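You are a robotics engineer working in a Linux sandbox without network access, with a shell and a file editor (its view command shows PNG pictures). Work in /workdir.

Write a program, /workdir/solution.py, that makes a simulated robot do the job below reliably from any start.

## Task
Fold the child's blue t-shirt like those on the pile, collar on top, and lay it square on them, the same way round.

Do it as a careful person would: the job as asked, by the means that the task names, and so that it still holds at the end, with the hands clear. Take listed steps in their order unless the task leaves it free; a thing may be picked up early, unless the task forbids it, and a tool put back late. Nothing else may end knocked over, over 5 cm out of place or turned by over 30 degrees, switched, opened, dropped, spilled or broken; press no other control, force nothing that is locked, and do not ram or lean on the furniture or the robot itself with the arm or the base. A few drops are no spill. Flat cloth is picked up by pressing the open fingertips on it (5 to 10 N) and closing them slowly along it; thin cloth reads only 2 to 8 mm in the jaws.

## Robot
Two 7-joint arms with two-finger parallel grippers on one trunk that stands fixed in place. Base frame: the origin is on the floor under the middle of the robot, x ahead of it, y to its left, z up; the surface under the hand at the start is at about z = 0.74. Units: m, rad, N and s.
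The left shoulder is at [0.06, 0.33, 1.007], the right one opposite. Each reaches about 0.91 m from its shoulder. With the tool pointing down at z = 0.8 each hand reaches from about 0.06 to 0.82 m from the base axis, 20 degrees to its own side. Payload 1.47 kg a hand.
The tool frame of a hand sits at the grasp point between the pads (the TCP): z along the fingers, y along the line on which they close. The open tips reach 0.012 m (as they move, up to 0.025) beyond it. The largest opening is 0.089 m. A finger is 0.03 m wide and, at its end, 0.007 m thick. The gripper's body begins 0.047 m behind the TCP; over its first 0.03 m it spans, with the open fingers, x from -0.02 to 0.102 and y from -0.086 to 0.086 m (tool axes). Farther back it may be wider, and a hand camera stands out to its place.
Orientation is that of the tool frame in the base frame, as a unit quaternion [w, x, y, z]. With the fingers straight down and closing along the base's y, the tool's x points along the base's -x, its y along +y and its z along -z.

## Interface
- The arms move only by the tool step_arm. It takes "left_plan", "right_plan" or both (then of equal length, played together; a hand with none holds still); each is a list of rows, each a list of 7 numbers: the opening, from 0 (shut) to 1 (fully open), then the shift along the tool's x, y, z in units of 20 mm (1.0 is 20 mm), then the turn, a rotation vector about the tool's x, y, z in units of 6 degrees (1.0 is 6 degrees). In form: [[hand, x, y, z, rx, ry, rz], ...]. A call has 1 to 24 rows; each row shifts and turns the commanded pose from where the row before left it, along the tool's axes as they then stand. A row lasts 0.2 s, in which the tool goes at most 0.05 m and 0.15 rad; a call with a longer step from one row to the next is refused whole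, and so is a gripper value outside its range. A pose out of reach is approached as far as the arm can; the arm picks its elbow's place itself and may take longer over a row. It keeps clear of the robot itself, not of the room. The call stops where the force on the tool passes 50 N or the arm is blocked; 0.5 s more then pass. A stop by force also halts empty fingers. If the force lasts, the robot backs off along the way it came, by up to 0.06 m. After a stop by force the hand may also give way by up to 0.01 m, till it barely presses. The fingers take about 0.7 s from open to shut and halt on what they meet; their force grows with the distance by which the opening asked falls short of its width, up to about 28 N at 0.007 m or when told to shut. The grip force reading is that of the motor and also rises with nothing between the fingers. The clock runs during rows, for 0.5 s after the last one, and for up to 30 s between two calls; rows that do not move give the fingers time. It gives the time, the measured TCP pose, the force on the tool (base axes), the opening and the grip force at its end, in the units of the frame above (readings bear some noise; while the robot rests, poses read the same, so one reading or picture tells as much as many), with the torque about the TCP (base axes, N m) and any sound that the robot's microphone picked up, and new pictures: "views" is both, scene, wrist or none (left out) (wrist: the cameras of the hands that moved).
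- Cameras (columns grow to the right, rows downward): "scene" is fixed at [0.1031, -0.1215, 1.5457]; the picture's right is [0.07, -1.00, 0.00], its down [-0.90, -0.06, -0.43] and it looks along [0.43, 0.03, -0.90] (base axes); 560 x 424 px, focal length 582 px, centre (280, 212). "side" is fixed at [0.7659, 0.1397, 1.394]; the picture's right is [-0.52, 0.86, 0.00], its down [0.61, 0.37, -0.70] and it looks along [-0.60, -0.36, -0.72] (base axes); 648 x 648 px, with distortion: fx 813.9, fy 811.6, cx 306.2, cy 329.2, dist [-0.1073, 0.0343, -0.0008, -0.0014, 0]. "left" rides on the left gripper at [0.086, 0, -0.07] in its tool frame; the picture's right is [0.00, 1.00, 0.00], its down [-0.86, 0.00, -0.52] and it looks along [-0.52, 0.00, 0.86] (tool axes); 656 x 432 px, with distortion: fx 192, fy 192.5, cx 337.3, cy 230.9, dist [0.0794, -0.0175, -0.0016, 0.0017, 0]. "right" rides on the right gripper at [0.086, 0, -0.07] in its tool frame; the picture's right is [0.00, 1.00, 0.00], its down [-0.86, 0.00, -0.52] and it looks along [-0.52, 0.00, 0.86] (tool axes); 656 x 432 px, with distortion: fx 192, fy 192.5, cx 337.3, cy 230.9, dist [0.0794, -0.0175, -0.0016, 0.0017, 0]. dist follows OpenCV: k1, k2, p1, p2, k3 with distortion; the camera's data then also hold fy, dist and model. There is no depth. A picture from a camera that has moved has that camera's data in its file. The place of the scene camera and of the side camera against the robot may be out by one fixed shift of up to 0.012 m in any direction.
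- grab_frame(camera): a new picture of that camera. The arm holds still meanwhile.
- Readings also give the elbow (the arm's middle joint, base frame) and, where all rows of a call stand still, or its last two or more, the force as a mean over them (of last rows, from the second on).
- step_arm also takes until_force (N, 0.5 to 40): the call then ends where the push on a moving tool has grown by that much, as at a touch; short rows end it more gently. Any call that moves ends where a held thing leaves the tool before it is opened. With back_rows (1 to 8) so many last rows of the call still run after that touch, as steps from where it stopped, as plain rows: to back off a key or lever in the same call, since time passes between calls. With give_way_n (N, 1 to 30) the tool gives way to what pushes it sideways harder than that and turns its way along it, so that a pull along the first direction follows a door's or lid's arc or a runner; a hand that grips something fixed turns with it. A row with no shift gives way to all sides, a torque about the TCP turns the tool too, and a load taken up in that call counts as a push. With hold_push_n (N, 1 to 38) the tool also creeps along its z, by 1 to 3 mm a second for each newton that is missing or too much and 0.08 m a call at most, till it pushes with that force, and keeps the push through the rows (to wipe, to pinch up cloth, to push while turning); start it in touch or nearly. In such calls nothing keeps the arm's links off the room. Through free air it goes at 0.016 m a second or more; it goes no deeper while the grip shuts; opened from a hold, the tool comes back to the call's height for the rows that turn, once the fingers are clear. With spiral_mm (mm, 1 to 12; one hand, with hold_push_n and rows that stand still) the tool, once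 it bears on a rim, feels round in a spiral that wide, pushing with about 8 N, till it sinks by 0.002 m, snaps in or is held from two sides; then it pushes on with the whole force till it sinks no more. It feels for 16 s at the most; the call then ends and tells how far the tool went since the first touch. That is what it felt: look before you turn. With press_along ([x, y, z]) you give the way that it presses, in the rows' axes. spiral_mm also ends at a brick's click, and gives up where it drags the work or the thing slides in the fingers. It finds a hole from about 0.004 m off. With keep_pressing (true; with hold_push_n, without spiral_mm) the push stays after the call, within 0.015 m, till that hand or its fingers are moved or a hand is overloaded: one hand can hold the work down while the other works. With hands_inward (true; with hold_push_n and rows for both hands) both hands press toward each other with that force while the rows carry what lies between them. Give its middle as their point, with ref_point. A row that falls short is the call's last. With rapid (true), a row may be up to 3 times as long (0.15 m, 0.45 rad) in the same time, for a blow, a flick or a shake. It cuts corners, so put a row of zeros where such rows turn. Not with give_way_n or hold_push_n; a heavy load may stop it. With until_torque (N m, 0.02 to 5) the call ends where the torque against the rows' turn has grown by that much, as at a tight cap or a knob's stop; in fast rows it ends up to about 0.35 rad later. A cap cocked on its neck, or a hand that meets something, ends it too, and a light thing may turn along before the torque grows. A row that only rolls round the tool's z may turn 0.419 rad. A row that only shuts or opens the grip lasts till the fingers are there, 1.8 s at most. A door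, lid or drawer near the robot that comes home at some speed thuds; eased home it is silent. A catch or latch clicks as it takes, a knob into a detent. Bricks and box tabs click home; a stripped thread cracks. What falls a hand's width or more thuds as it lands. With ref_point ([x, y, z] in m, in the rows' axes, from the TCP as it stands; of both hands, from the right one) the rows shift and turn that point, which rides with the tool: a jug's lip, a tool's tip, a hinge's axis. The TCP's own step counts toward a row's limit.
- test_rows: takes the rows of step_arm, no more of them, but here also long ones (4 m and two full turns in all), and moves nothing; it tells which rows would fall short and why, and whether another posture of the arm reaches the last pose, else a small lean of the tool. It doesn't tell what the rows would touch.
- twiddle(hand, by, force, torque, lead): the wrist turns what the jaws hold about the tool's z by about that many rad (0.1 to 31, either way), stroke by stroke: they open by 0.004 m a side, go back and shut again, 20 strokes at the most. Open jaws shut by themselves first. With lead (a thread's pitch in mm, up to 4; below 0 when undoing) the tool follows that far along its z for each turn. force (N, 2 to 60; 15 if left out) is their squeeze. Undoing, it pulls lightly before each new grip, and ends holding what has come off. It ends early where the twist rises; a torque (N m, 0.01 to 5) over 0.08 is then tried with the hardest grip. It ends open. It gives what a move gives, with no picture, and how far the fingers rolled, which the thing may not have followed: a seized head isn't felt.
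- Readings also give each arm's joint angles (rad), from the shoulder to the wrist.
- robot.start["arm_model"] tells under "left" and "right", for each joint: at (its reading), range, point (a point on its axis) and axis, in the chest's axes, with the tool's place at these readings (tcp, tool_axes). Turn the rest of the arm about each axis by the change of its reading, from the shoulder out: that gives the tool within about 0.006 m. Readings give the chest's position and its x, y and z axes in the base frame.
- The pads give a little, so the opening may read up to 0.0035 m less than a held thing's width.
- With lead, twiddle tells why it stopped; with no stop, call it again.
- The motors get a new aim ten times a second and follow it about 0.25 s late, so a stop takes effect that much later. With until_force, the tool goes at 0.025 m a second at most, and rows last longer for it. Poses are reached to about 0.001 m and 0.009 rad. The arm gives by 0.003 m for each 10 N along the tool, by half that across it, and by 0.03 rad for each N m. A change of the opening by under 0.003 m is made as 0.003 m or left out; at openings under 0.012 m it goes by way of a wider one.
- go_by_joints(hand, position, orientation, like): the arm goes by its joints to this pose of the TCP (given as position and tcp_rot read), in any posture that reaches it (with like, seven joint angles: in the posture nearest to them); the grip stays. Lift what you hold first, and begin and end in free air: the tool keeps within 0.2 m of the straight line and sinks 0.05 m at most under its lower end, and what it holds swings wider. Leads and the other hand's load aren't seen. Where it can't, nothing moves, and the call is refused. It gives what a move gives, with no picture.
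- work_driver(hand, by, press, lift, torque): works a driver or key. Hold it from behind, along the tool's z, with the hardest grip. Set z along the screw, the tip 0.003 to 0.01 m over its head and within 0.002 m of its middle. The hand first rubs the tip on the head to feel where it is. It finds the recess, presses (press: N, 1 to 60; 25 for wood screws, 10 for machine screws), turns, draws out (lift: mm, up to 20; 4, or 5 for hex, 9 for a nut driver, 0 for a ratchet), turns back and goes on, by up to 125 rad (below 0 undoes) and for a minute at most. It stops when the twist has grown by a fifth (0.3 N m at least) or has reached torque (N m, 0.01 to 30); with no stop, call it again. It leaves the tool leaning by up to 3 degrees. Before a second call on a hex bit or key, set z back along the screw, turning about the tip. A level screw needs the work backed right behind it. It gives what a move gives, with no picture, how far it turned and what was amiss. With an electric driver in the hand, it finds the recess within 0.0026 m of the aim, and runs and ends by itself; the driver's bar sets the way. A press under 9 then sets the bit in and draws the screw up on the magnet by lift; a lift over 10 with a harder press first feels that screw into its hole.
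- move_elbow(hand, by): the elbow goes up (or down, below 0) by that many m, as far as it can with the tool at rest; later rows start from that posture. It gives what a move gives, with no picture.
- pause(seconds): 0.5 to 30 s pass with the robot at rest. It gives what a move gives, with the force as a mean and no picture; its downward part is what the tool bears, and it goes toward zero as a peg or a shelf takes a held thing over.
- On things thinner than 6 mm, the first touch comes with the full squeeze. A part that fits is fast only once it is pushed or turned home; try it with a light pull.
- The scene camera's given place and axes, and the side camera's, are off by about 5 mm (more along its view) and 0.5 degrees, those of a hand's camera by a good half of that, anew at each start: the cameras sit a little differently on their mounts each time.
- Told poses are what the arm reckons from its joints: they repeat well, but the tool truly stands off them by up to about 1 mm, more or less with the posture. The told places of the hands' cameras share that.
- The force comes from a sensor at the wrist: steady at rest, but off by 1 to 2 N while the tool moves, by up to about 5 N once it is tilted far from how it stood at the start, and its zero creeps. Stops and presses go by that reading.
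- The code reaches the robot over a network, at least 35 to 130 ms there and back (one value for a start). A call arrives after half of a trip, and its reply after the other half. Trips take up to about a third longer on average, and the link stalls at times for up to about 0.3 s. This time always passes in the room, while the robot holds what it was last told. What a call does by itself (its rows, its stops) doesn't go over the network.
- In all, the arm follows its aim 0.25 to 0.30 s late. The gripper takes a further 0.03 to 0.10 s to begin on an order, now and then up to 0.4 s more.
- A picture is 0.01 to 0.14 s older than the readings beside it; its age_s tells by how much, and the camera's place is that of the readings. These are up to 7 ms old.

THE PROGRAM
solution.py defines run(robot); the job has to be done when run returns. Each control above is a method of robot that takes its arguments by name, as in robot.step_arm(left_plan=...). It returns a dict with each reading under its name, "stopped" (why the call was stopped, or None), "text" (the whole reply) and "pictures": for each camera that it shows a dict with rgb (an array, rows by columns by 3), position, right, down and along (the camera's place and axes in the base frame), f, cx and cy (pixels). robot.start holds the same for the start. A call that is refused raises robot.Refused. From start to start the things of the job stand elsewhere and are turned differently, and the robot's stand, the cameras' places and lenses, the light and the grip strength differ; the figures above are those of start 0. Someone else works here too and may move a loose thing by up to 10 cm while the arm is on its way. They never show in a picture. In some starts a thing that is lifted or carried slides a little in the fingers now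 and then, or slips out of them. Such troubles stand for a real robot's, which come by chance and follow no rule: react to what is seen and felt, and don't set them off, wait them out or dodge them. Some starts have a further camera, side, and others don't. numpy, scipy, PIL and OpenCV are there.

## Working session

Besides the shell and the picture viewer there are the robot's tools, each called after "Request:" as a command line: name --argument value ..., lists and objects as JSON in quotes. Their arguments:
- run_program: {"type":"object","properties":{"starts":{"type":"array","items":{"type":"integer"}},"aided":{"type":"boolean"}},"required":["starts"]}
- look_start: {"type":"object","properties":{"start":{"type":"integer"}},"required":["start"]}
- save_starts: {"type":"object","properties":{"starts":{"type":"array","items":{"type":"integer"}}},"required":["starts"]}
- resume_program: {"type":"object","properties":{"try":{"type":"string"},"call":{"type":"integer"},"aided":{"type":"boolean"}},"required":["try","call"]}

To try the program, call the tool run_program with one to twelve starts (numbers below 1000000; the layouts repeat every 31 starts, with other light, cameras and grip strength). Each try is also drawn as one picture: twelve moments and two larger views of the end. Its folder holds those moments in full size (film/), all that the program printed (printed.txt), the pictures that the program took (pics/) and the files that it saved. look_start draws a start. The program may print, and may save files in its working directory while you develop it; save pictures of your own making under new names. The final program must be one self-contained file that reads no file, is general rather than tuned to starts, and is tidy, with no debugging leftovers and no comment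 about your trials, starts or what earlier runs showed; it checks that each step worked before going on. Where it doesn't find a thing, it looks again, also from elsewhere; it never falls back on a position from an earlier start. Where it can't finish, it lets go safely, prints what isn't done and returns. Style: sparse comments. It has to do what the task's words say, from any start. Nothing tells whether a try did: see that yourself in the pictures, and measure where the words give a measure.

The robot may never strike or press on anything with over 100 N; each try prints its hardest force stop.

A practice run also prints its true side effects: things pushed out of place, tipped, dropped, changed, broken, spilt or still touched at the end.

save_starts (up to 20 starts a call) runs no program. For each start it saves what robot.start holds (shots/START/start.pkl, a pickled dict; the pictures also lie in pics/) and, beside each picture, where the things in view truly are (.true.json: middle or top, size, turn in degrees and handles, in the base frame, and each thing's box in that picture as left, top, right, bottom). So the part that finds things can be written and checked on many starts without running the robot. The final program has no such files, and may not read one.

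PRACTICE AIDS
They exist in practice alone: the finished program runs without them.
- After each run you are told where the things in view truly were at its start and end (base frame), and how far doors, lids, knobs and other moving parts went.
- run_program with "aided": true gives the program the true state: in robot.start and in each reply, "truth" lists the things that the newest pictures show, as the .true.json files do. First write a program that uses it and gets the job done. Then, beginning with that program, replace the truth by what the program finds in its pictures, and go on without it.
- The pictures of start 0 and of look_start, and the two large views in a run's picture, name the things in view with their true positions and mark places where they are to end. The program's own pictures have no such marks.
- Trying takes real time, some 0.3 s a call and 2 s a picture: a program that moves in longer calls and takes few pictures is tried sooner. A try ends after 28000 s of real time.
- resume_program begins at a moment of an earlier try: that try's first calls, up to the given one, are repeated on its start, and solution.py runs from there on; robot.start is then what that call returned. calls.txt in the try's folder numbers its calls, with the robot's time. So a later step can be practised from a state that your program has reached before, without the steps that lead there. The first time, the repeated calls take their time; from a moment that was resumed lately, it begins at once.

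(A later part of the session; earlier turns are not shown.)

Request:
run_program --starts '[31,32,33,34,35,36,37,38,39,40,41,42]' --aided true

```text
start 31: the program ran to its end; ended at 206 s after 128 calls; force stops 0; side effects: none; picture: runs/080_start31/film.png
truly, at the start (base frame, m): small blue t-shirt middle [0.481, -0.068, 0.742], its own corners (two of the hem, then the upper outer ends) [[0.235, -0.212, 0.742], [0.266, 0.119, 0.742], [0.619, 0.172, 0.743], [0.572, -0.33, 0.743]], the middle of its top edge [0.683, -0.087, 0.742], 100% lying open; folded blue t-shirt middle [0.36, -0.483, 0.771], turned -100.0 degrees; folded blue t-shirt middle [0.37, -0.486, 0.75], turned -103.0 degrees
truly, at the end (base frame, m): small blue t-shirt middle [0.346, -0.479, 0.792], its own corners (two of the hem, then the upper outer ends) [[0.432, -0.447, 0.79], [0.419, -0.532, 0.79], [0.387, -0.447, 0.789], [0.372, -0.529, 0.795]], the middle of its top edge [0.465, -0.494, 0.783], 30% lying open; folded blue t-shirt middle [0.36, -0.483, 0.771], turned -100.0 degrees; folded blue t-shirt middle [0.37, -0.486, 0.75], turned -103.0 degrees
layout 0 ('open', 1, (0, 0.08))
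STALE ('open', 1, (0, 0.08))
Trouble: a shirt is not where it was
Trouble: a pinch holds too little cloth

start 32: the program ran to its end; ended at 168 s after 106 calls; force stops 0; side effects: none; picture: runs/080_start32/film.png
truly, at the start (base frame, m): small blue t-shirt middle [0.465, 0.03, 0.742], its own corners (two of the hem, then the upper outer ends) [[0.239, -0.143, 0.742], [0.228, 0.189, 0.742], [0.572, 0.286, 0.743], [0.587, -0.218, 0.743]], the middle of its top edge [0.668, 0.037, 0.742], 100% lying open; folded blue t-shirt middle [0.468, -0.451, 0.771], turned -57.0 degrees; folded blue t-shirt middle [0.473, -0.445, 0.75], turned -59.0 degrees
truly, at the end (base frame, m): small blue t-shirt middle [0.463, -0.46, 0.794], its own corners (two of the hem, then the upper outer ends) [[0.523, -0.38, 0.792], [0.552, -0.444, 0.79], [0.482, -0.4, 0.796], [0.514, -0.484, 0.796]], the middle of its top edge [0.556, -0.402, 0.783], 27% lying open; folded blue t-shirt middle [0.468, -0.451, 0.771], turned -57.0 degrees; folded blue t-shirt middle [0.473, -0.445, 0.75], turned -59.0 degrees; wash basket middle [0.62, 0.56, 0.782], turned -90.0 degrees
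layout 1 ('open', 1, (-0.035, 0))
STALE ('open', 1, (-0.035, 0))
Trouble: a shirt is not where it was

start 33: the program ran to its end; ended at 188 s after 118 calls; force stops 0; side effects: none; picture: runs/080_start33/film.png
truly, at the start (base frame, m): small blue t-shirt middle [0.477, 0.035, 0.742], its own corners (two of the hem, then the upper outer ends) [[0.265, -0.155, 0.742], [0.229, 0.176, 0.742], [0.564, 0.298, 0.743], [0.618, -0.204, 0.743]], the middle of its top edge [0.679, 0.056, 0.742], 100% lying open; folded blue t-shirt middle [0.496, -0.427, 0.771], turned -56.0 degrees; folded blue t-shirt middle [0.501, -0.421, 0.75], turned -59.0 degrees
truly, at the end (base frame, m): small blue t-shirt middle [0.497, -0.432, 0.793], its own corners (two of the hem, then the upper outer ends) [[0.55, -0.351, 0.79], [0.586, -0.422, 0.79], [0.514, -0.373, 0.793], [0.552, -0.449, 0.797]], the middle of its top edge [0.595, -0.371, 0.783], 29% lying open; folded blue t-shirt middle [0.496, -0.427, 0.771], turned -56.0 degrees; folded blue t-shirt middle [0.501, -0.421, 0.75], turned -59.0 degrees; wash basket middle [0.62, 0.56, 0.782], turned -90.0 degrees
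layout 2 ('open', 1, (0.07, -0.07))
STALE ('open', 1, (0.07, -0.07))
Trouble: a shirt is not where it was

start 34: the program ran to its end; ended at 190 s after 119 calls; force stops 0; side effects: none; picture: runs/080_start34/film.png
truly, at the start (base frame, m): small blue t-shirt middle [0.507, 0.058, 0.742], its own corners (two of the hem, then the upper outer ends) [[0.247, -0.06, 0.742], [0.312, 0.267, 0.742], [0.669, 0.283, 0.743], [0.57, -0.212, 0.743]], the middle of its top edge [0.706, 0.018, 0.742], 100% lying open; folded blue t-shirt middle [0.394, -0.376, 0.771], turned -79.0 degrees; folded blue t-shirt middle [0.404, -0.364, 0.75], turned -81.0 degrees
truly, at the end (base frame, m): small blue t-shirt middle [0.38, -0.378, 0.793], its own corners (two of the hem, then the upper outer ends) [[0.456, -0.322, 0.79], [0.467, -0.401, 0.79], [0.417, -0.327, 0.792], [0.422, -0.416, 0.795]], the middle of its top edge [0.496, -0.356, 0.783], 28% lying open; folded blue t-shirt middle [0.394, -0.376, 0.771], turned -79.0 degrees; folded blue t-shirt middle [0.404, -0.364, 0.75], turned -81.0 degrees; wash basket middle [0.62, 0.56, 0.782], turned -90.0 degrees
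layout 3 ('half', 1, (0, -0.06))
STALE ('half', 1, (0, -0.06))
Trouble: a shirt is not where it was

start 35: the program ran to its end; ended at 177 s after 106 calls; force stops 0; side effects: none; picture: runs/080_start35/film.png
truly, at the start (base frame, m): small blue t-shirt middle [0.466, -0.029, 0.742], its own corners (two of the hem, then the upper outer ends) [[0.232, -0.191, 0.742], [0.237, 0.141, 0.742], [0.585, 0.221, 0.743], [0.577, -0.283, 0.743]], the middle of its top edge [0.669, -0.032, 0.742], 100% lying open; folded blue t-shirt middle [0.432, -0.464, 0.771], turned -86.0 degrees; folded blue t-shirt middle [0.445, -0.458, 0.75], turned -89.0 degrees
truly, at the end (base frame, m): small blue t-shirt middle [0.43, -0.466, 0.793], its own corners (two of the hem, then the upper outer ends) [[0.517, -0.427, 0.791], [0.521, -0.497, 0.791], [0.466, -0.416, 0.796], [0.461, -0.516, 0.795]], the middle of its top edge [0.54, -0.463, 0.783], 27% lying open; folded blue t-shirt middle [0.432, -0.464, 0.771], turned -86.0 degrees; folded blue t-shirt middle [0.445, -0.458, 0.75], turned -89.0 degrees; wash basket middle [0.62, 0.51, 0.782], turned -90.0 degrees
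layout 4 ('strip', 1, (0, 0.07))
STALE ('strip', 1, (0, 0.07))
Trouble: a shirt is not where it was

start 36: the program ran to its end; ended at 167 s after 106 calls; force stops 0; side effects: none; picture: runs/080_start36/film.png
truly, at the start (base frame, m): small blue t-shirt middle [0.452, 0.011, 0.742], its own corners (two of the hem, then the upper outer ends) [[0.226, -0.162, 0.742], [0.215, 0.17, 0.742], [0.559, 0.267, 0.743], [0.575, -0.237, 0.743]], the middle of its top edge [0.655, 0.018, 0.742], 100% lying open; folded blue t-shirt middle [0.434, -0.423, 0.771], turned -72.0 degrees; folded blue t-shirt middle [0.443, -0.413, 0.75], turned -74.0 degrees
truly, at the end (base frame, m): small blue t-shirt middle [0.432, -0.428, 0.793], its own corners (two of the hem, then the upper outer ends) [[0.498, -0.362, 0.79], [0.525, -0.436, 0.791], [0.461, -0.38, 0.79], [0.479, -0.46, 0.799]], the middle of its top edge [0.542, -0.393, 0.783], 29% lying open; folded blue t-shirt middle [0.434, -0.423, 0.771], turned -72.0 degrees; folded blue t-shirt middle [0.443, -0.413, 0.75], turned -74.0 degrees; wash basket middle [0.62, 0.56, 0.782], turned -90.0 degrees
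layout 5 ('strip', 1, (-0.04, 0))
STALE ('strip', 1, (-0.04, 0))
Trouble: a shirt is not where it was

start 37: the program ran to its end; ended at 182 s after 108 calls; force stops 0; side effects: none; picture: runs/080_start37/film.png
truly, at the start (base frame, m): small blue t-shirt middle [0.501, 0.053, 0.742], its own corners (two of the hem, then the upper outer ends) [[0.255, -0.091, 0.742], [0.286, 0.24, 0.742], [0.639, 0.293, 0.743], [0.591, -0.21, 0.743]], the middle of its top edge [0.703, 0.033, 0.742], 100% lying open; folded blue t-shirt middle [0.417, -0.432, 0.771], turned -79.0 degrees; folded blue t-shirt middle [0.428, -0.42, 0.75], turned -82.0 degrees
truly, at the end (base frame, m): small blue t-shirt middle [0.403, -0.433, 0.793], its own corners (two of the hem, then the upper outer ends) [[0.48, -0.385, 0.794], [0.485, -0.454, 0.79], [0.436, -0.387, 0.798], [0.443, -0.471, 0.798]], the middle of its top edge [0.519, -0.408, 0.783], 28% lying open; folded blue t-shirt middle [0.417, -0.432, 0.771], turned -79.0 degrees; folded blue t-shirt middle [0.428, -0.42, 0.75], turned -82.0 degrees; wash basket middle [0.62, 0.56, 0.782], turned -90.0 degrees
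layout 6 ('pile', 1, (0.07, 0.07))
STALE ('pile', 1, (0.07, 0.07))

start 38: the program ran to its end; ended at 170 s after 102 calls; force stops 0; side effects: none; picture: runs/080_start38/film.png
truly, at the start (base frame, m): small blue t-shirt middle [0.478, 0.073, 0.742], its own corners (two of the hem, then the upper outer ends) [[0.223, -0.054, 0.742], [0.276, 0.274, 0.742], [0.632, 0.304, 0.743], [0.551, -0.194, 0.743]], the middle of its top edge [0.678, 0.041, 0.742], 100% lying open; folded blue t-shirt middle [0.376, -0.437, 0.771], turned -110.0 degrees; folded blue t-shirt middle [0.385, -0.434, 0.75], turned -113.0 degrees
truly, at the end (base frame, m): small blue t-shirt middle [0.366, -0.432, 0.793], its own corners (two of the hem, then the upper outer ends) [[0.467, -0.431, 0.791], [0.436, -0.484, 0.79], [0.429, -0.409, 0.794], [0.367, -0.487, 0.796]], the middle of its top edge [0.47, -0.469, 0.783], 27% lying open; folded blue t-shirt middle [0.376, -0.437, 0.771], turned -110.0 degrees; folded blue t-shirt middle [0.385, -0.434, 0.75], turned -113.0 degrees; wash basket middle [0.62, 0.56, 0.782], turned -90.0 degrees
layout 7 ('pile', 1, (-0.1, 0))
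STALE ('pile', 1, (-0.1, 0))
Trouble: the right hand fell short of its aim

start 39: the program ran to its end; ended at 192 s after 120 calls; force stops 0; side effects: none; picture: runs/080_start39/film.png
truly, at the start (base frame, m): small blue t-shirt middle [0.49, 0.008, 0.742], its own corners (two of the hem, then the upper outer ends) [[0.265, -0.167, 0.742], [0.252, 0.165, 0.742], [0.595, 0.265, 0.743], [0.615, -0.239, 0.743]], the middle of its top edge [0.693, 0.017, 0.742], 100% lying open; folded blue t-shirt middle [0.37, -0.38, 0.771], turned -87.0 degrees; folded blue t-shirt middle [0.381, -0.375, 0.75], turned -90.0 degrees
truly, at the end (base frame, m): small blue t-shirt middle [0.367, -0.38, 0.793], its own corners (two of the hem, then the upper outer ends) [[0.445, -0.332, 0.79], [0.455, -0.406, 0.791], [0.408, -0.332, 0.791], [0.404, -0.422, 0.803]], the middle of its top edge [0.482, -0.373, 0.783], 28% lying open; folded blue t-shirt middle [0.37, -0.38, 0.771], turned -87.0 degrees; folded blue t-shirt middle [0.381, -0.375, 0.75], turned -90.0 degrees; wash basket middle [0.62, 0.56, 0.782], turned -90.0 degrees
layout 8 ('pile2', 1, (0, 0.07))
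STALE ('pile2', 1, (0, 0.07))

start 40: the program ran to its end; ended at 208 s after 133 calls; force stops 0; side effects: none; picture: runs/080_start40/film.png
truly, at the start (base frame, m): small blue t-shirt middle [0.487, 0.095, 0.742], its own corners (two of the hem, then the upper outer ends) [[0.277, -0.098, 0.742], [0.237, 0.233, 0.742], [0.571, 0.359, 0.743], [0.631, -0.142, 0.743]], the middle of its top edge [0.688, 0.119, 0.742], 100% lying open; folded blue t-shirt middle [0.457, -0.383, 0.771], turned -94.0 degrees; folded blue t-shirt middle [0.467, -0.384, 0.75], turned -97.0 degrees
truly, at the end (base frame, m): small blue t-shirt middle [0.452, -0.385, 0.793], its own corners (two of the hem, then the upper outer ends) [[0.546, -0.353, 0.791], [0.533, -0.42, 0.79], [0.498, -0.34, 0.796], [0.479, -0.43, 0.794]], the middle of its top edge [0.563, -0.393, 0.783], 27% lying open; folded blue t-shirt middle [0.457, -0.383, 0.771], turned -94.0 degrees; folded blue t-shirt middle [0.467, -0.384, 0.75], turned -97.0 degrees
layout 9 ('pile2', 2, (0.0, -0.04))
STALE ('pile2', 2, (0.0, -0.04))

start 41: the program ran to its end; ended at 178 s after 106 calls; force stops 0; side effects: none; picture: runs/080_start41/film.png
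truly, at the start (base frame, m): small blue t-shirt middle [0.489, 0.054, 0.742], its own corners (two of the hem, then the upper outer ends) [[0.234, -0.074, 0.742], [0.286, 0.255, 0.742], [0.642, 0.286, 0.743], [0.563, -0.213, 0.743]], the middle of its top edge [0.689, 0.023, 0.742], 100% lying open; folded blue t-shirt middle [0.454, -0.426, 0.771], turned -115.0 degrees; folded blue t-shirt middle [0.463, -0.422, 0.75], turned -118.0 degrees
truly, at the end (base frame, m): small blue t-shirt middle [0.448, -0.427, 0.793], its own corners (two of the hem, then the upper outer ends) [[0.546, -0.437, 0.791], [0.51, -0.502, 0.791], [0.498, -0.405, 0.795], [0.447, -0.484, 0.795]], the middle of its top edge [0.547, -0.478, 0.786], 27% lying open; folded blue t-shirt middle [0.454, -0.426, 0.771], turned -115.0 degrees; folded blue t-shirt middle [0.463, -0.422, 0.75], turned -118.0 degrees; wash basket middle [0.62, 0.56, 0.782], turned -90.0 degrees
layout 10 ('packet', 1, (0.05, 0.05))
STALE ('packet', 1, (0.05, 0.05))
Trouble: a shirt is not where it was

start 42: the program ran to its end; ended at 180 s after 108 calls; force stops 0; side effects: none; picture: runs/080_start42/film.png
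truly, at the start (base frame, m): small blue t-shirt middle [0.481, 0.039, 0.742], its own corners (two of the hem, then the upper outer ends) [[0.278, -0.161, 0.742], [0.227, 0.168, 0.742], [0.556, 0.306, 0.743], [0.633, -0.193, 0.743]], the middle of its top edge [0.681, 0.07, 0.742], 100% lying open; folded blue t-shirt middle [0.387, -0.364, 0.771], turned -80.0 degrees; folded blue t-shirt middle [0.398, -0.353, 0.75], turned -83.0 degrees
truly, at the end (base frame, m): small blue t-shirt middle [0.368, -0.369, 0.792], its own corners (two of the hem, then the upper outer ends) [[0.437, -0.302, 0.79], [0.463, -0.382, 0.791], [0.387, -0.322, 0.792], [0.41, -0.406, 0.796]], the middle of its top edge [0.484, -0.336, 0.783], 29% lying open; folded blue t-shirt middle [0.387, -0.364, 0.771], turned -80.0 degrees; folded blue t-shirt middle [0.398, -0.353, 0.75], turned -83.0 degrees; wash basket middle [0.62, 0.56, 0.782], turned -90.0 degrees
layout 11 ('packet', 2, (0, 0.015))
STALE ('packet', 2, (0, 0.015))
```

```bash
cd /workdir; cp dev/full.py solution.py; cd dev; python fin.py 080
```

```text
36 layout 5 outline mm: fold -112 collar 115 left 90 right -104; size 227 x 194; fill 0.89 | layout 5 ('strip', 1, (-0.04, 0)) / STALE ('strip', 1, (-0.04, 0)) / Trouble: a shirt is not where it was
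32 layout 1 outline mm: fold -109 collar 111 left 88 right -102; size 220 x 189; fill 0.90 | layout 1 ('open', 1, (-0.035, 0)) / STALE ('open', 1, (-0.035, 0)) / Trouble: a shirt is not where it was
35 layout 4 outline mm: fold -100 collar 119 left 89 right -99; size 219 x 188; fill 0.90 | layout 4 ('strip', 1, (0, 0.07)) / STALE ('strip', 1, (0, 0.07)) / Trouble: a shirt is not where it was
41 layout 10 outline mm: fold -105 collar 117 left 91 right -101; size 222 x 192; fill 0.91 | layout 10 ('packet', 1, (0.05, 0.05)) / STALE ('packet', 1, (0.05, 0.05)) / Trouble: a shirt is not where it was
33 layout 2 outline mm: fold -106 collar 122 left 86 right -109; size 228 x 195; fill 0.91 | layout 2 ('open', 1, (0.07, -0.07)) / STALE ('open', 1, (0.07, -0.07)) / Trouble: a shirt is not where it was
38 layout 7 outline mm: fold -109 collar 108 left 93 right -90; size 218 x 183; fill 0.90 | layout 7 ('pile', 1, (-0.1, 0)) / STALE ('pile', 1, (-0.1, 0)) / Trouble: the right hand fell short of its aim
37 layout 6 outline mm: fold -118 collar 113 left 95 right -94; size 232 x 189; fill 0.91 | layout 6 ('pile', 1, (0.07, 0.07)) / STALE ('pile', 1, (0.07, 0.07))
42 layout 11 outline mm: fold -128 collar 108 left 105 right -104; size 237 x 209; fill 0.91 | layout 11 ('packet', 2, (0, 0.015)) / STALE ('packet', 2, (0, 0.015))
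34 layout 3 outline mm: fold -118 collar 115 left 99 right -98; size 233 x 197; fill 0.91 | layout 3 ('half', 1, (0, -0.06)) / STALE ('half', 1, (0, -0.06)) / Trouble: a shirt is not where it was
31 layout 0 outline mm: fold -115 collar 112 left 101 right -95; size 228 x 196; fill 0.92 | layout 0 ('open', 1, (0, 0.08)) / STALE ('open', 1, (0, 0.08)) / Trouble: a shirt is not where it was / Trouble: a pinch holds too little cloth
39 layout 8 outline mm: fold -105 collar 117 left 95 right -95; size 222 x 190; fill 0.90 | layout 8 ('pile2', 1, (0, 0.07)) / STALE ('pile2', 1, (0, 0.07))
40 layout 9 outline mm: fold -104 collar 113 left 89 right -95; size 217 x 185; fill 0.88 | layout 9 ('pile2', 2, (0.0, -0.04)) / STALE ('pile2', 2, (0.0, -0.04))
```

View /workdir/out/m.png

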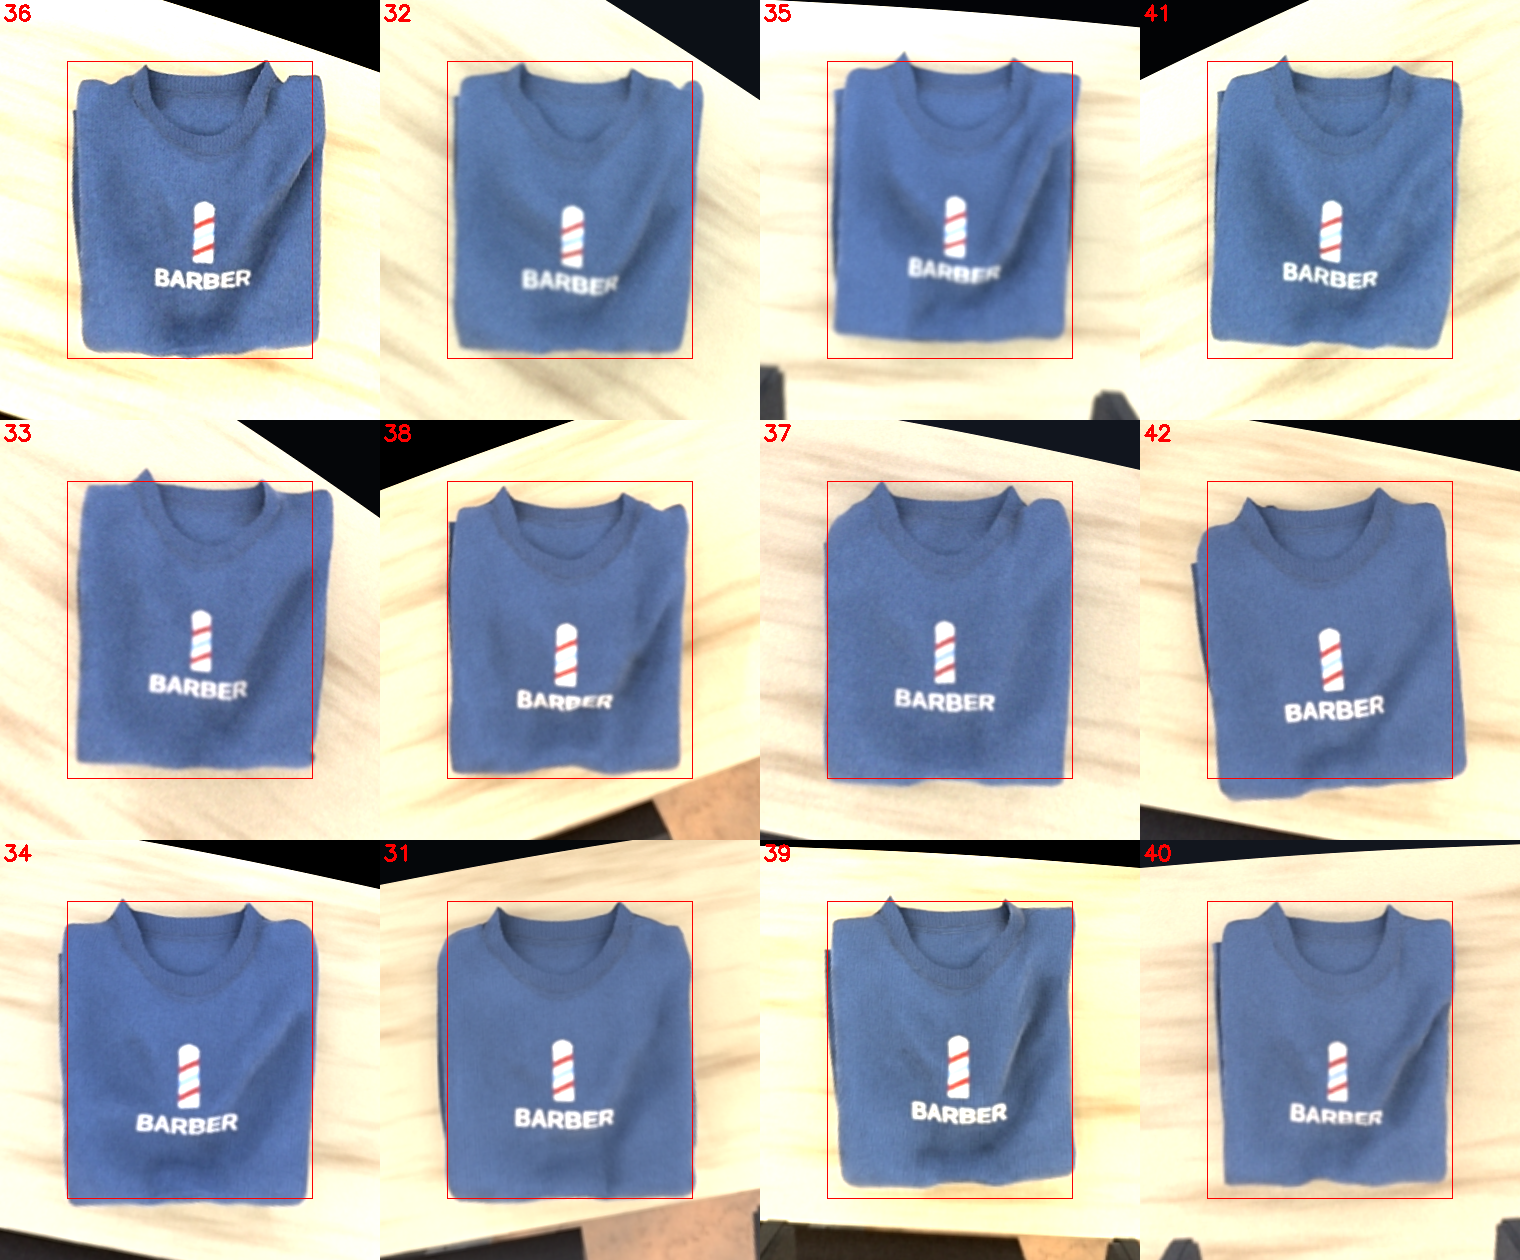

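```bash
cd /workdir; cmp solution.py dev/final_v1.py && echo "final file in place"; grep -nE "open\(|truth|pickle|imwrite" solution.py; python - <<'EOF'
import random,glob
used={int(d.split('start')[-1]) for d in glob.glob('/workdir/runs/*_start*')}
random.seed(20261226)
s=[n for n in random.sample(range(1000,1000000),20) if n not in used][:12]
print(s,[n%31 for n in s])
EOF
```

```text
final file in place
[168850, 683169, 740718, 893491, 816745, 846104, 116115, 452259, 315222, 840185, 547124, 679833] [24, 22, 4, 9, 19, 21, 20, 0, 14, 23, 5, 3]
```

Request:
run_program --starts '[168850,683169,740718,893491,816745,846104,116115,452259,315222,840185,547124,679833]'

```text
start 168850: the program ran to its end; ended at 169 s after 109 calls; force stops 0; side effects: none; picture: runs/081_start168850/film.png
truly, at the start (base frame, m): small blue t-shirt middle [0.476, 0.043, 0.742], its own corners (two of the hem, then the upper outer ends) [[0.269, -0.153, 0.742], [0.224, 0.177, 0.742], [0.556, 0.308, 0.743], [0.623, -0.192, 0.743]], the middle of its top edge [0.677, 0.07, 0.742], 100% lying open; folded blue t-shirt middle [0.405, -0.435, 0.771], turned -61.0 degrees; folded blue t-shirt middle [0.411, -0.431, 0.75], turned -64.0 degrees
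truly, at the end (base frame, m): small blue t-shirt middle [0.401, -0.44, 0.793], its own corners (two of the hem, then the upper outer ends) [[0.465, -0.362, 0.79], [0.496, -0.432, 0.791], [0.416, -0.383, 0.795], [0.451, -0.47, 0.795]], the middle of its top edge [0.497, -0.386, 0.783], 27% lying open; folded blue t-shirt middle [0.405, -0.435, 0.771], turned -61.0 degrees; folded blue t-shirt middle [0.411, -0.431, 0.75], turned -64.0 degrees; wash basket middle [0.62, 0.56, 0.782], turned -90.0 degrees

start 683169: the program ran to its end; ended at 179 s after 109 calls; force stops 0; side effects: none; picture: runs/081_start683169/film.png
truly, at the start (base frame, m): small blue t-shirt middle [0.511, 0.091, 0.742], its own corners (two of the hem, then the upper outer ends) [[0.299, -0.1, 0.742], [0.263, 0.231, 0.742], [0.598, 0.354, 0.743], [0.653, -0.148, 0.743]], the middle of its top edge [0.713, 0.113, 0.742], 100% lying open; folded blue t-shirt middle [0.463, -0.385, 0.771], turned -60.0 degrees; folded blue t-shirt middle [0.469, -0.38, 0.75], turned -62.0 degrees
truly, at the end (base frame, m): small blue t-shirt middle [0.45, -0.391, 0.793], its own corners (two of the hem, then the upper outer ends) [[0.511, -0.31, 0.791], [0.548, -0.379, 0.791], [0.455, -0.338, 0.797], [0.495, -0.425, 0.795]], the middle of its top edge [0.545, -0.33, 0.783], 28% lying open; folded blue t-shirt middle [0.461, -0.386, 0.771], turned -60.0 degrees; folded blue t-shirt middle [0.467, -0.382, 0.75], turned -62.0 degrees

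start 740718: the program ran to its end; ended at 153 s after 98 calls; force stops 0; side effects: none; picture: runs/081_start740718/film.png
truly, at the start (base frame, m): small blue t-shirt middle [0.466, -0.029, 0.742], its own corners (two of the hem, then the upper outer ends) [[0.232, -0.191, 0.742], [0.237, 0.141, 0.742], [0.585, 0.221, 0.743], [0.577, -0.283, 0.743]], the middle of its top edge [0.669, -0.032, 0.742], 100% lying open; wash basket middle [0.62, 0.51, 0.782], turned -90.0 degrees; folded blue t-shirt middle [0.432, -0.464, 0.771], turned -86.0 degrees; folded blue t-shirt middle [0.445, -0.458, 0.75], turned -89.0 degrees
truly, at the end (base frame, m): small blue t-shirt middle [0.419, -0.462, 0.793], its own corners (two of the hem, then the upper outer ends) [[0.513, -0.416, 0.791], [0.515, -0.492, 0.791], [0.448, -0.419, 0.795], [0.451, -0.511, 0.795]], the middle of its top edge [0.531, -0.459, 0.783], 27% lying open; folded blue t-shirt middle [0.432, -0.464, 0.771], turned -86.0 degrees; folded blue t-shirt middle [0.445, -0.458, 0.75], turned -89.0 degrees; wash basket middle [0.62, 0.51, 0.782], turned -90.0 degrees

start 893491: the program ran to its end; ended at 169 s after 108 calls; force stops 0; side effects: none; picture: runs/081_start893491/film.png
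truly, at the start (base frame, m): small blue t-shirt middle [0.487, 0.095, 0.742], its own corners (two of the hem, then the upper outer ends) [[0.277, -0.098, 0.742], [0.237, 0.233, 0.742], [0.571, 0.359, 0.743], [0.631, -0.142, 0.743]], the middle of its top edge [0.688, 0.119, 0.742], 100% lying open; folded blue t-shirt middle [0.456, -0.383, 0.771], turned -94.0 degrees; folded blue t-shirt middle [0.466, -0.384, 0.75], turned -97.0 degrees
truly, at the end (base frame, m): small blue t-shirt middle [0.447, -0.38, 0.793], its own corners (two of the hem, then the upper outer ends) [[0.543, -0.35, 0.791], [0.532, -0.428, 0.791], [0.492, -0.343, 0.793], [0.464, -0.432, 0.796]], the middle of its top edge [0.559, -0.387, 0.786], 28% lying open; folded blue t-shirt middle [0.456, -0.383, 0.771], turned -94.0 degrees; folded blue t-shirt middle [0.466, -0.384, 0.75], turned -97.0 degrees

start 816745: the program ran to its end; ended at 179 s after 112 calls; force stops 0; side effects: none; picture: runs/081_start816745/film.png
truly, at the start (base frame, m): small blue t-shirt middle [0.507, 0.056, 0.742], its own corners (two of the hem, then the upper outer ends) [[0.249, -0.065, 0.742], [0.31, 0.262, 0.742], [0.666, 0.283, 0.743], [0.574, -0.213, 0.743]], the middle of its top edge [0.706, 0.019, 0.742], 100% lying open; wash basket middle [0.62, 0.56, 0.782], turned -90.0 degrees; folded blue t-shirt middle [0.42, -0.441, 0.771], turned -100.0 degrees; folded blue t-shirt middle [0.43, -0.443, 0.75], turned -103.0 degrees
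truly, at the end (base frame, m): small blue t-shirt middle [0.423, -0.439, 0.793], its own corners (two of the hem, then the upper outer ends) [[0.522, -0.411, 0.79], [0.502, -0.491, 0.79], [0.475, -0.402, 0.791], [0.443, -0.495, 0.796]], the middle of its top edge [0.535, -0.454, 0.781], 27% lying open; folded blue t-shirt middle [0.42, -0.441, 0.771], turned -100.0 degrees; folded blue t-shirt middle [0.43, -0.443, 0.75], turned -103.0 degrees; wash basket middle [0.62, 0.56, 0.782], turned -90.0 degrees

start 846104: the program ran to its end; ended at 153 s after 98 calls; force stops 0; side effects: none; picture: runs/081_start846104/film.png
truly, at the start (base frame, m): small blue t-shirt middle [0.488, 0.096, 0.742], its own corners (two of the hem, then the upper outer ends) [[0.228, -0.022, 0.742], [0.294, 0.304, 0.742], [0.65, 0.321, 0.743], [0.551, -0.174, 0.743]], the middle of its top edge [0.687, 0.056, 0.742], 100% lying open; folded blue t-shirt middle [0.394, -0.364, 0.771], turned -71.0 degrees; folded blue t-shirt middle [0.403, -0.354, 0.75], turned -74.0 degrees
truly, at the end (base frame, m): small blue t-shirt middle [0.381, -0.368, 0.793], its own corners (two of the hem, then the upper outer ends) [[0.451, -0.299, 0.79], [0.472, -0.374, 0.79], [0.412, -0.311, 0.796], [0.42, -0.403, 0.795]], the middle of its top edge [0.49, -0.33, 0.783], 28% lying open; folded blue t-shirt middle [0.394, -0.364, 0.771], turned -71.0 degrees; folded blue t-shirt middle [0.403, -0.354, 0.75], turned -74.0 degrees

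start 116115: the program ran to its end; ended at 164 s after 99 calls; force stops 0; side effects: none; picture: runs/081_start116115/film.png
truly, at the start (base frame, m): small blue t-shirt middle [0.458, 0.01, 0.742], its own corners (two of the hem, then the upper outer ends) [[0.227, -0.157, 0.742], [0.226, 0.176, 0.742], [0.572, 0.263, 0.743], [0.574, -0.242, 0.743]], the middle of its top edge [0.661, 0.011, 0.742], 100% lying open; folded blue t-shirt middle [0.444, -0.388, 0.771], turned -82.0 degrees; folded blue t-shirt middle [0.456, -0.378, 0.75], turned -85.0 degrees
truly, at the end (base frame, m): small blue t-shirt middle [0.437, -0.391, 0.793], its own corners (two of the hem, then the upper outer ends) [[0.521, -0.346, 0.793], [0.518, -0.407, 0.79], [0.475, -0.347, 0.799], [0.469, -0.435, 0.794]], the middle of its top edge [0.552, -0.373, 0.783], 28% lying open; folded blue t-shirt middle [0.444, -0.388, 0.771], turned -82.0 degrees; folded blue t-shirt middle [0.456, -0.378, 0.75], turned -85.0 degrees

start 452259: the program ran to its end; ended at 174 s after 108 calls; force stops 0; side effects: none; picture: runs/081_start452259/film.png
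truly, at the start (base frame, m): small blue t-shirt middle [0.481, -0.069, 0.742], its own corners (two of the hem, then the upper outer ends) [[0.235, -0.213, 0.742], [0.266, 0.119, 0.742], [0.619, 0.172, 0.743], [0.572, -0.331, 0.743]], the middle of its top edge [0.683, -0.088, 0.742], 100% lying open; folded blue t-shirt middle [0.36, -0.483, 0.771], turned -100.0 degrees; folded blue t-shirt middle [0.37, -0.486, 0.75], turned -103.0 degrees
truly, at the end (base frame, m): small blue t-shirt middle [0.363, -0.49, 0.794], its own corners (two of the hem, then the upper outer ends) [[0.457, -0.467, 0.79], [0.438, -0.532, 0.79], [0.419, -0.456, 0.798], [0.391, -0.544, 0.796]], the middle of its top edge [0.474, -0.513, 0.777], 27% lying open; folded blue t-shirt middle [0.36, -0.483, 0.771], turned -100.0 degrees; folded blue t-shirt middle [0.37, -0.486, 0.75], turned -103.0 degrees; wash basket middle [0.62, 0.46, 0.782], turned -90.0 degrees

start 315222: the program ran to its end; ended at 175 s after 110 calls; force stops 0; side effects: none; picture: runs/081_start315222/film.png
truly, at the start (base frame, m): small blue t-shirt middle [0.495, 0.053, 0.742], its own corners (two of the hem, then the upper outer ends) [[0.289, -0.144, 0.742], [0.243, 0.186, 0.742], [0.574, 0.319, 0.743], [0.644, -0.181, 0.743]], the middle of its top edge [0.696, 0.081, 0.742], 100% lying open; folded blue t-shirt middle [0.412, -0.443, 0.771], turned -98.0 degrees; folded blue t-shirt middle [0.422, -0.447, 0.75], turned -101.0 degrees
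truly, at the end (base frame, m): small blue t-shirt middle [0.399, -0.438, 0.792], its own corners (two of the hem, then the upper outer ends) [[0.487, -0.412, 0.789], [0.473, -0.481, 0.79], [0.442, -0.404, 0.796], [0.431, -0.486, 0.796]], the middle of its top edge [0.517, -0.45, 0.783], 29% lying open; folded blue t-shirt middle [0.412, -0.443, 0.771], turned -98.0 degrees; folded blue t-shirt middle [0.422, -0.447, 0.75], turned -101.0 degrees; wash basket middle [0.62, 0.56, 0.782], turned -90.0 degrees

start 840185: the program ran to its end; ended at 174 s after 111 calls; force stops 0; side effects: none; picture: runs/081_start840185/film.png
truly, at the start (base frame, m): small blue t-shirt middle [0.514, 0.027, 0.742], its own corners (two of the hem, then the upper outer ends) [[0.281, -0.138, 0.742], [0.284, 0.195, 0.742], [0.63, 0.278, 0.743], [0.627, -0.226, 0.743]], the middle of its top edge [0.717, 0.026, 0.742], 100% lying open; folded blue t-shirt middle [0.381, -0.387, 0.771], turned -71.0 degrees; folded blue t-shirt middle [0.39, -0.378, 0.75], turned -73.0 degrees; wash basket middle [0.62, 0.56, 0.782], turned -90.0 degrees
truly, at the end (base frame, m): small blue t-shirt middle [0.374, -0.385, 0.793], its own corners (two of the hem, then the upper outer ends) [[0.433, -0.312, 0.79], [0.464, -0.39, 0.79], [0.407, -0.335, 0.789], [0.423, -0.408, 0.795]], the middle of its top edge [0.482, -0.346, 0.783], 30% lying open; folded blue t-shirt middle [0.381, -0.387, 0.771], turned -71.0 degrees; folded blue t-shirt middle [0.39, -0.378, 0.75], turned -73.0 degrees; wash basket middle [0.62, 0.56, 0.782], turned -90.0 degrees

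start 547124: the program ran to its end; ended at 161 s after 99 calls; force stops 0; side effects: none; picture: runs/081_start547124/film.png
truly, at the start (base frame, m): small blue t-shirt middle [0.452, 0.011, 0.742], its own corners (two of the hem, then the upper outer ends) [[0.226, -0.162, 0.742], [0.215, 0.17, 0.742], [0.559, 0.267, 0.743], [0.575, -0.237, 0.743]], the middle of its top edge [0.655, 0.018, 0.742], 100% lying open; folded blue t-shirt middle [0.434, -0.423, 0.771], turned -72.0 degrees; folded blue t-shirt middle [0.443, -0.413, 0.75], turned -74.0 degrees; wash basket middle [0.62, 0.56, 0.782], turned -90.0 degrees
truly, at the end (base frame, m): small blue t-shirt middle [0.432, -0.428, 0.793], its own corners (two of the hem, then the upper outer ends) [[0.502, -0.365, 0.79], [0.52, -0.428, 0.79], [0.456, -0.371, 0.794], [0.477, -0.464, 0.796]], the middle of its top edge [0.538, -0.392, 0.783], 28% lying open; folded blue t-shirt middle [0.434, -0.423, 0.771], turned -72.0 degrees; folded blue t-shirt middle [0.443, -0.413, 0.75], turned -74.0 degrees; wash basket middle [0.62, 0.56, 0.782], turned -90.0 degrees

start 679833: the program ran to its end; ended at 171 s after 109 calls; force stops 0; side effects: none; picture: runs/081_start679833/film.png
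truly, at the start (base frame, m): small blue t-shirt middle [0.507, 0.058, 0.742], its own corners (two of the hem, then the upper outer ends) [[0.247, -0.06, 0.742], [0.312, 0.267, 0.742], [0.669, 0.283, 0.743], [0.57, -0.212, 0.743]], the middle of its top edge [0.706, 0.018, 0.742], 100% lying open; folded blue t-shirt middle [0.394, -0.376, 0.771], turned -79.0 degrees; folded blue t-shirt middle [0.404, -0.364, 0.75], turned -81.0 degrees
truly, at the end (base frame, m): small blue t-shirt middle [0.378, -0.378, 0.793], its own corners (two of the hem, then the upper outer ends) [[0.452, -0.322, 0.79], [0.463, -0.391, 0.79], [0.413, -0.323, 0.793], [0.422, -0.413, 0.796]], the middle of its top edge [0.493, -0.352, 0.783], 29% lying open; folded blue t-shirt middle [0.394, -0.376, 0.771], turned -79.0 degrees; folded blue t-shirt middle [0.404, -0.364, 0.75], turned -81.0 degrees; wash basket middle [0.62, 0.56, 0.782], turned -90.0 degrees
```

```bash
cd /workdir/dev; python fin.py 081
```

```text
547124 layout 5 outline mm: fold -105 collar 116 left 85 right -103; size 222 x 188; fill 0.90 | 
740718 layout 4 outline mm: fold -110 collar 112 left 96 right -92; size 222 x 188; fill 0.91 | 
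116115 layout 20 outline mm: fold -107 collar 121 left 88 right -100; size 228 x 188; fill 0.92 | 
846104 layout 21 outline mm: fold -113 collar 112 left 97 right -92; size 225 x 189; fill 0.90 | 
168850 layout 24 outline mm: fold -106 collar 114 left 90 right -98; size 220 x 188; fill 0.90 | 
679833 layout 3 outline mm: fold -125 collar 106 left 99 right -92; size 232 x 191; fill 0.90 | 
452259 layout 0 outline mm: fold -100 collar 121 left 81 right -110; size 221 x 191; fill 0.89 | 
840185 layout 23 outline mm: fold -115 collar 115 left 107 right -98; size 231 x 205; fill 0.89 | 
893491 layout 9 outline mm: fold -113 collar 107 left 102 right -92; size 220 x 194; fill 0.92 | 
315222 layout 14 outline mm: fold -113 collar 115 left 100 right -93; size 228 x 193; fill 0.92 | 
816745 layout 19 outline mm: fold -99 collar 124 left 99 right -90; size 223 x 189; fill 0.90 | 
683169 layout 22 outline mm: fold -108 collar 111 left 96 right -87; size 219 x 183; fill 0.91 | 
```

View /workdir/out/m.png

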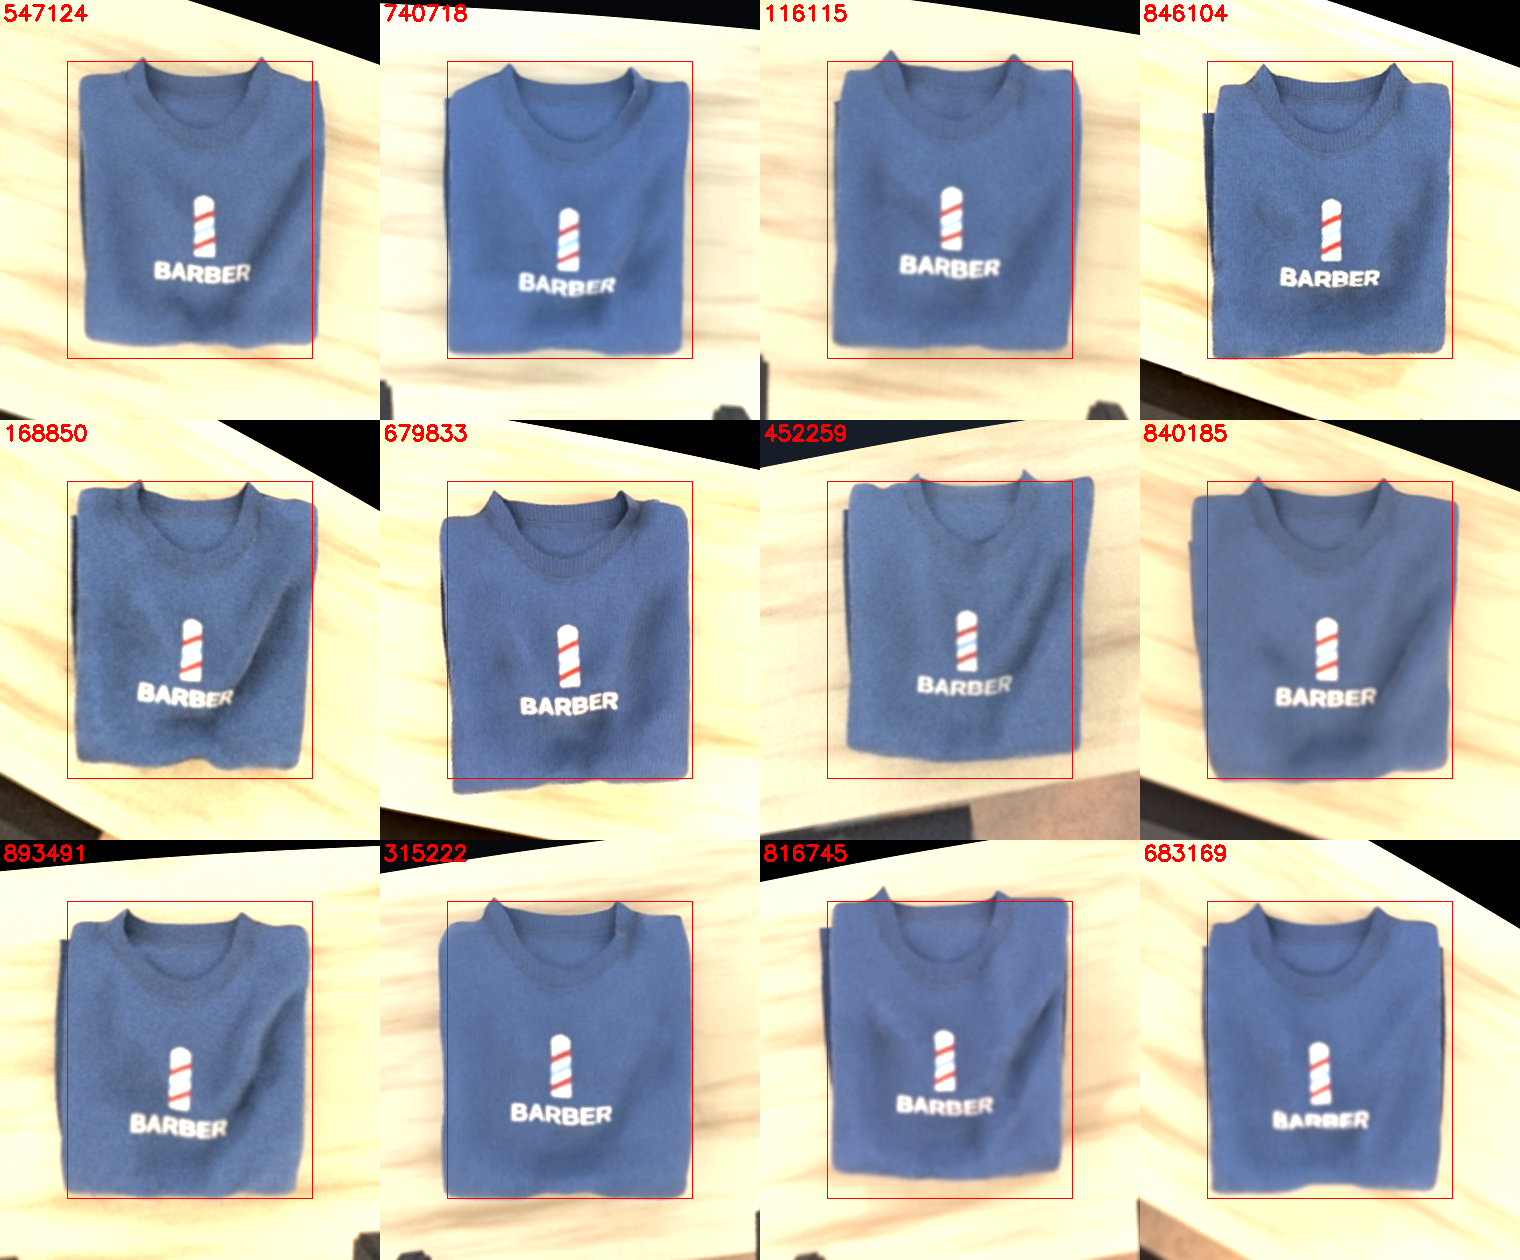

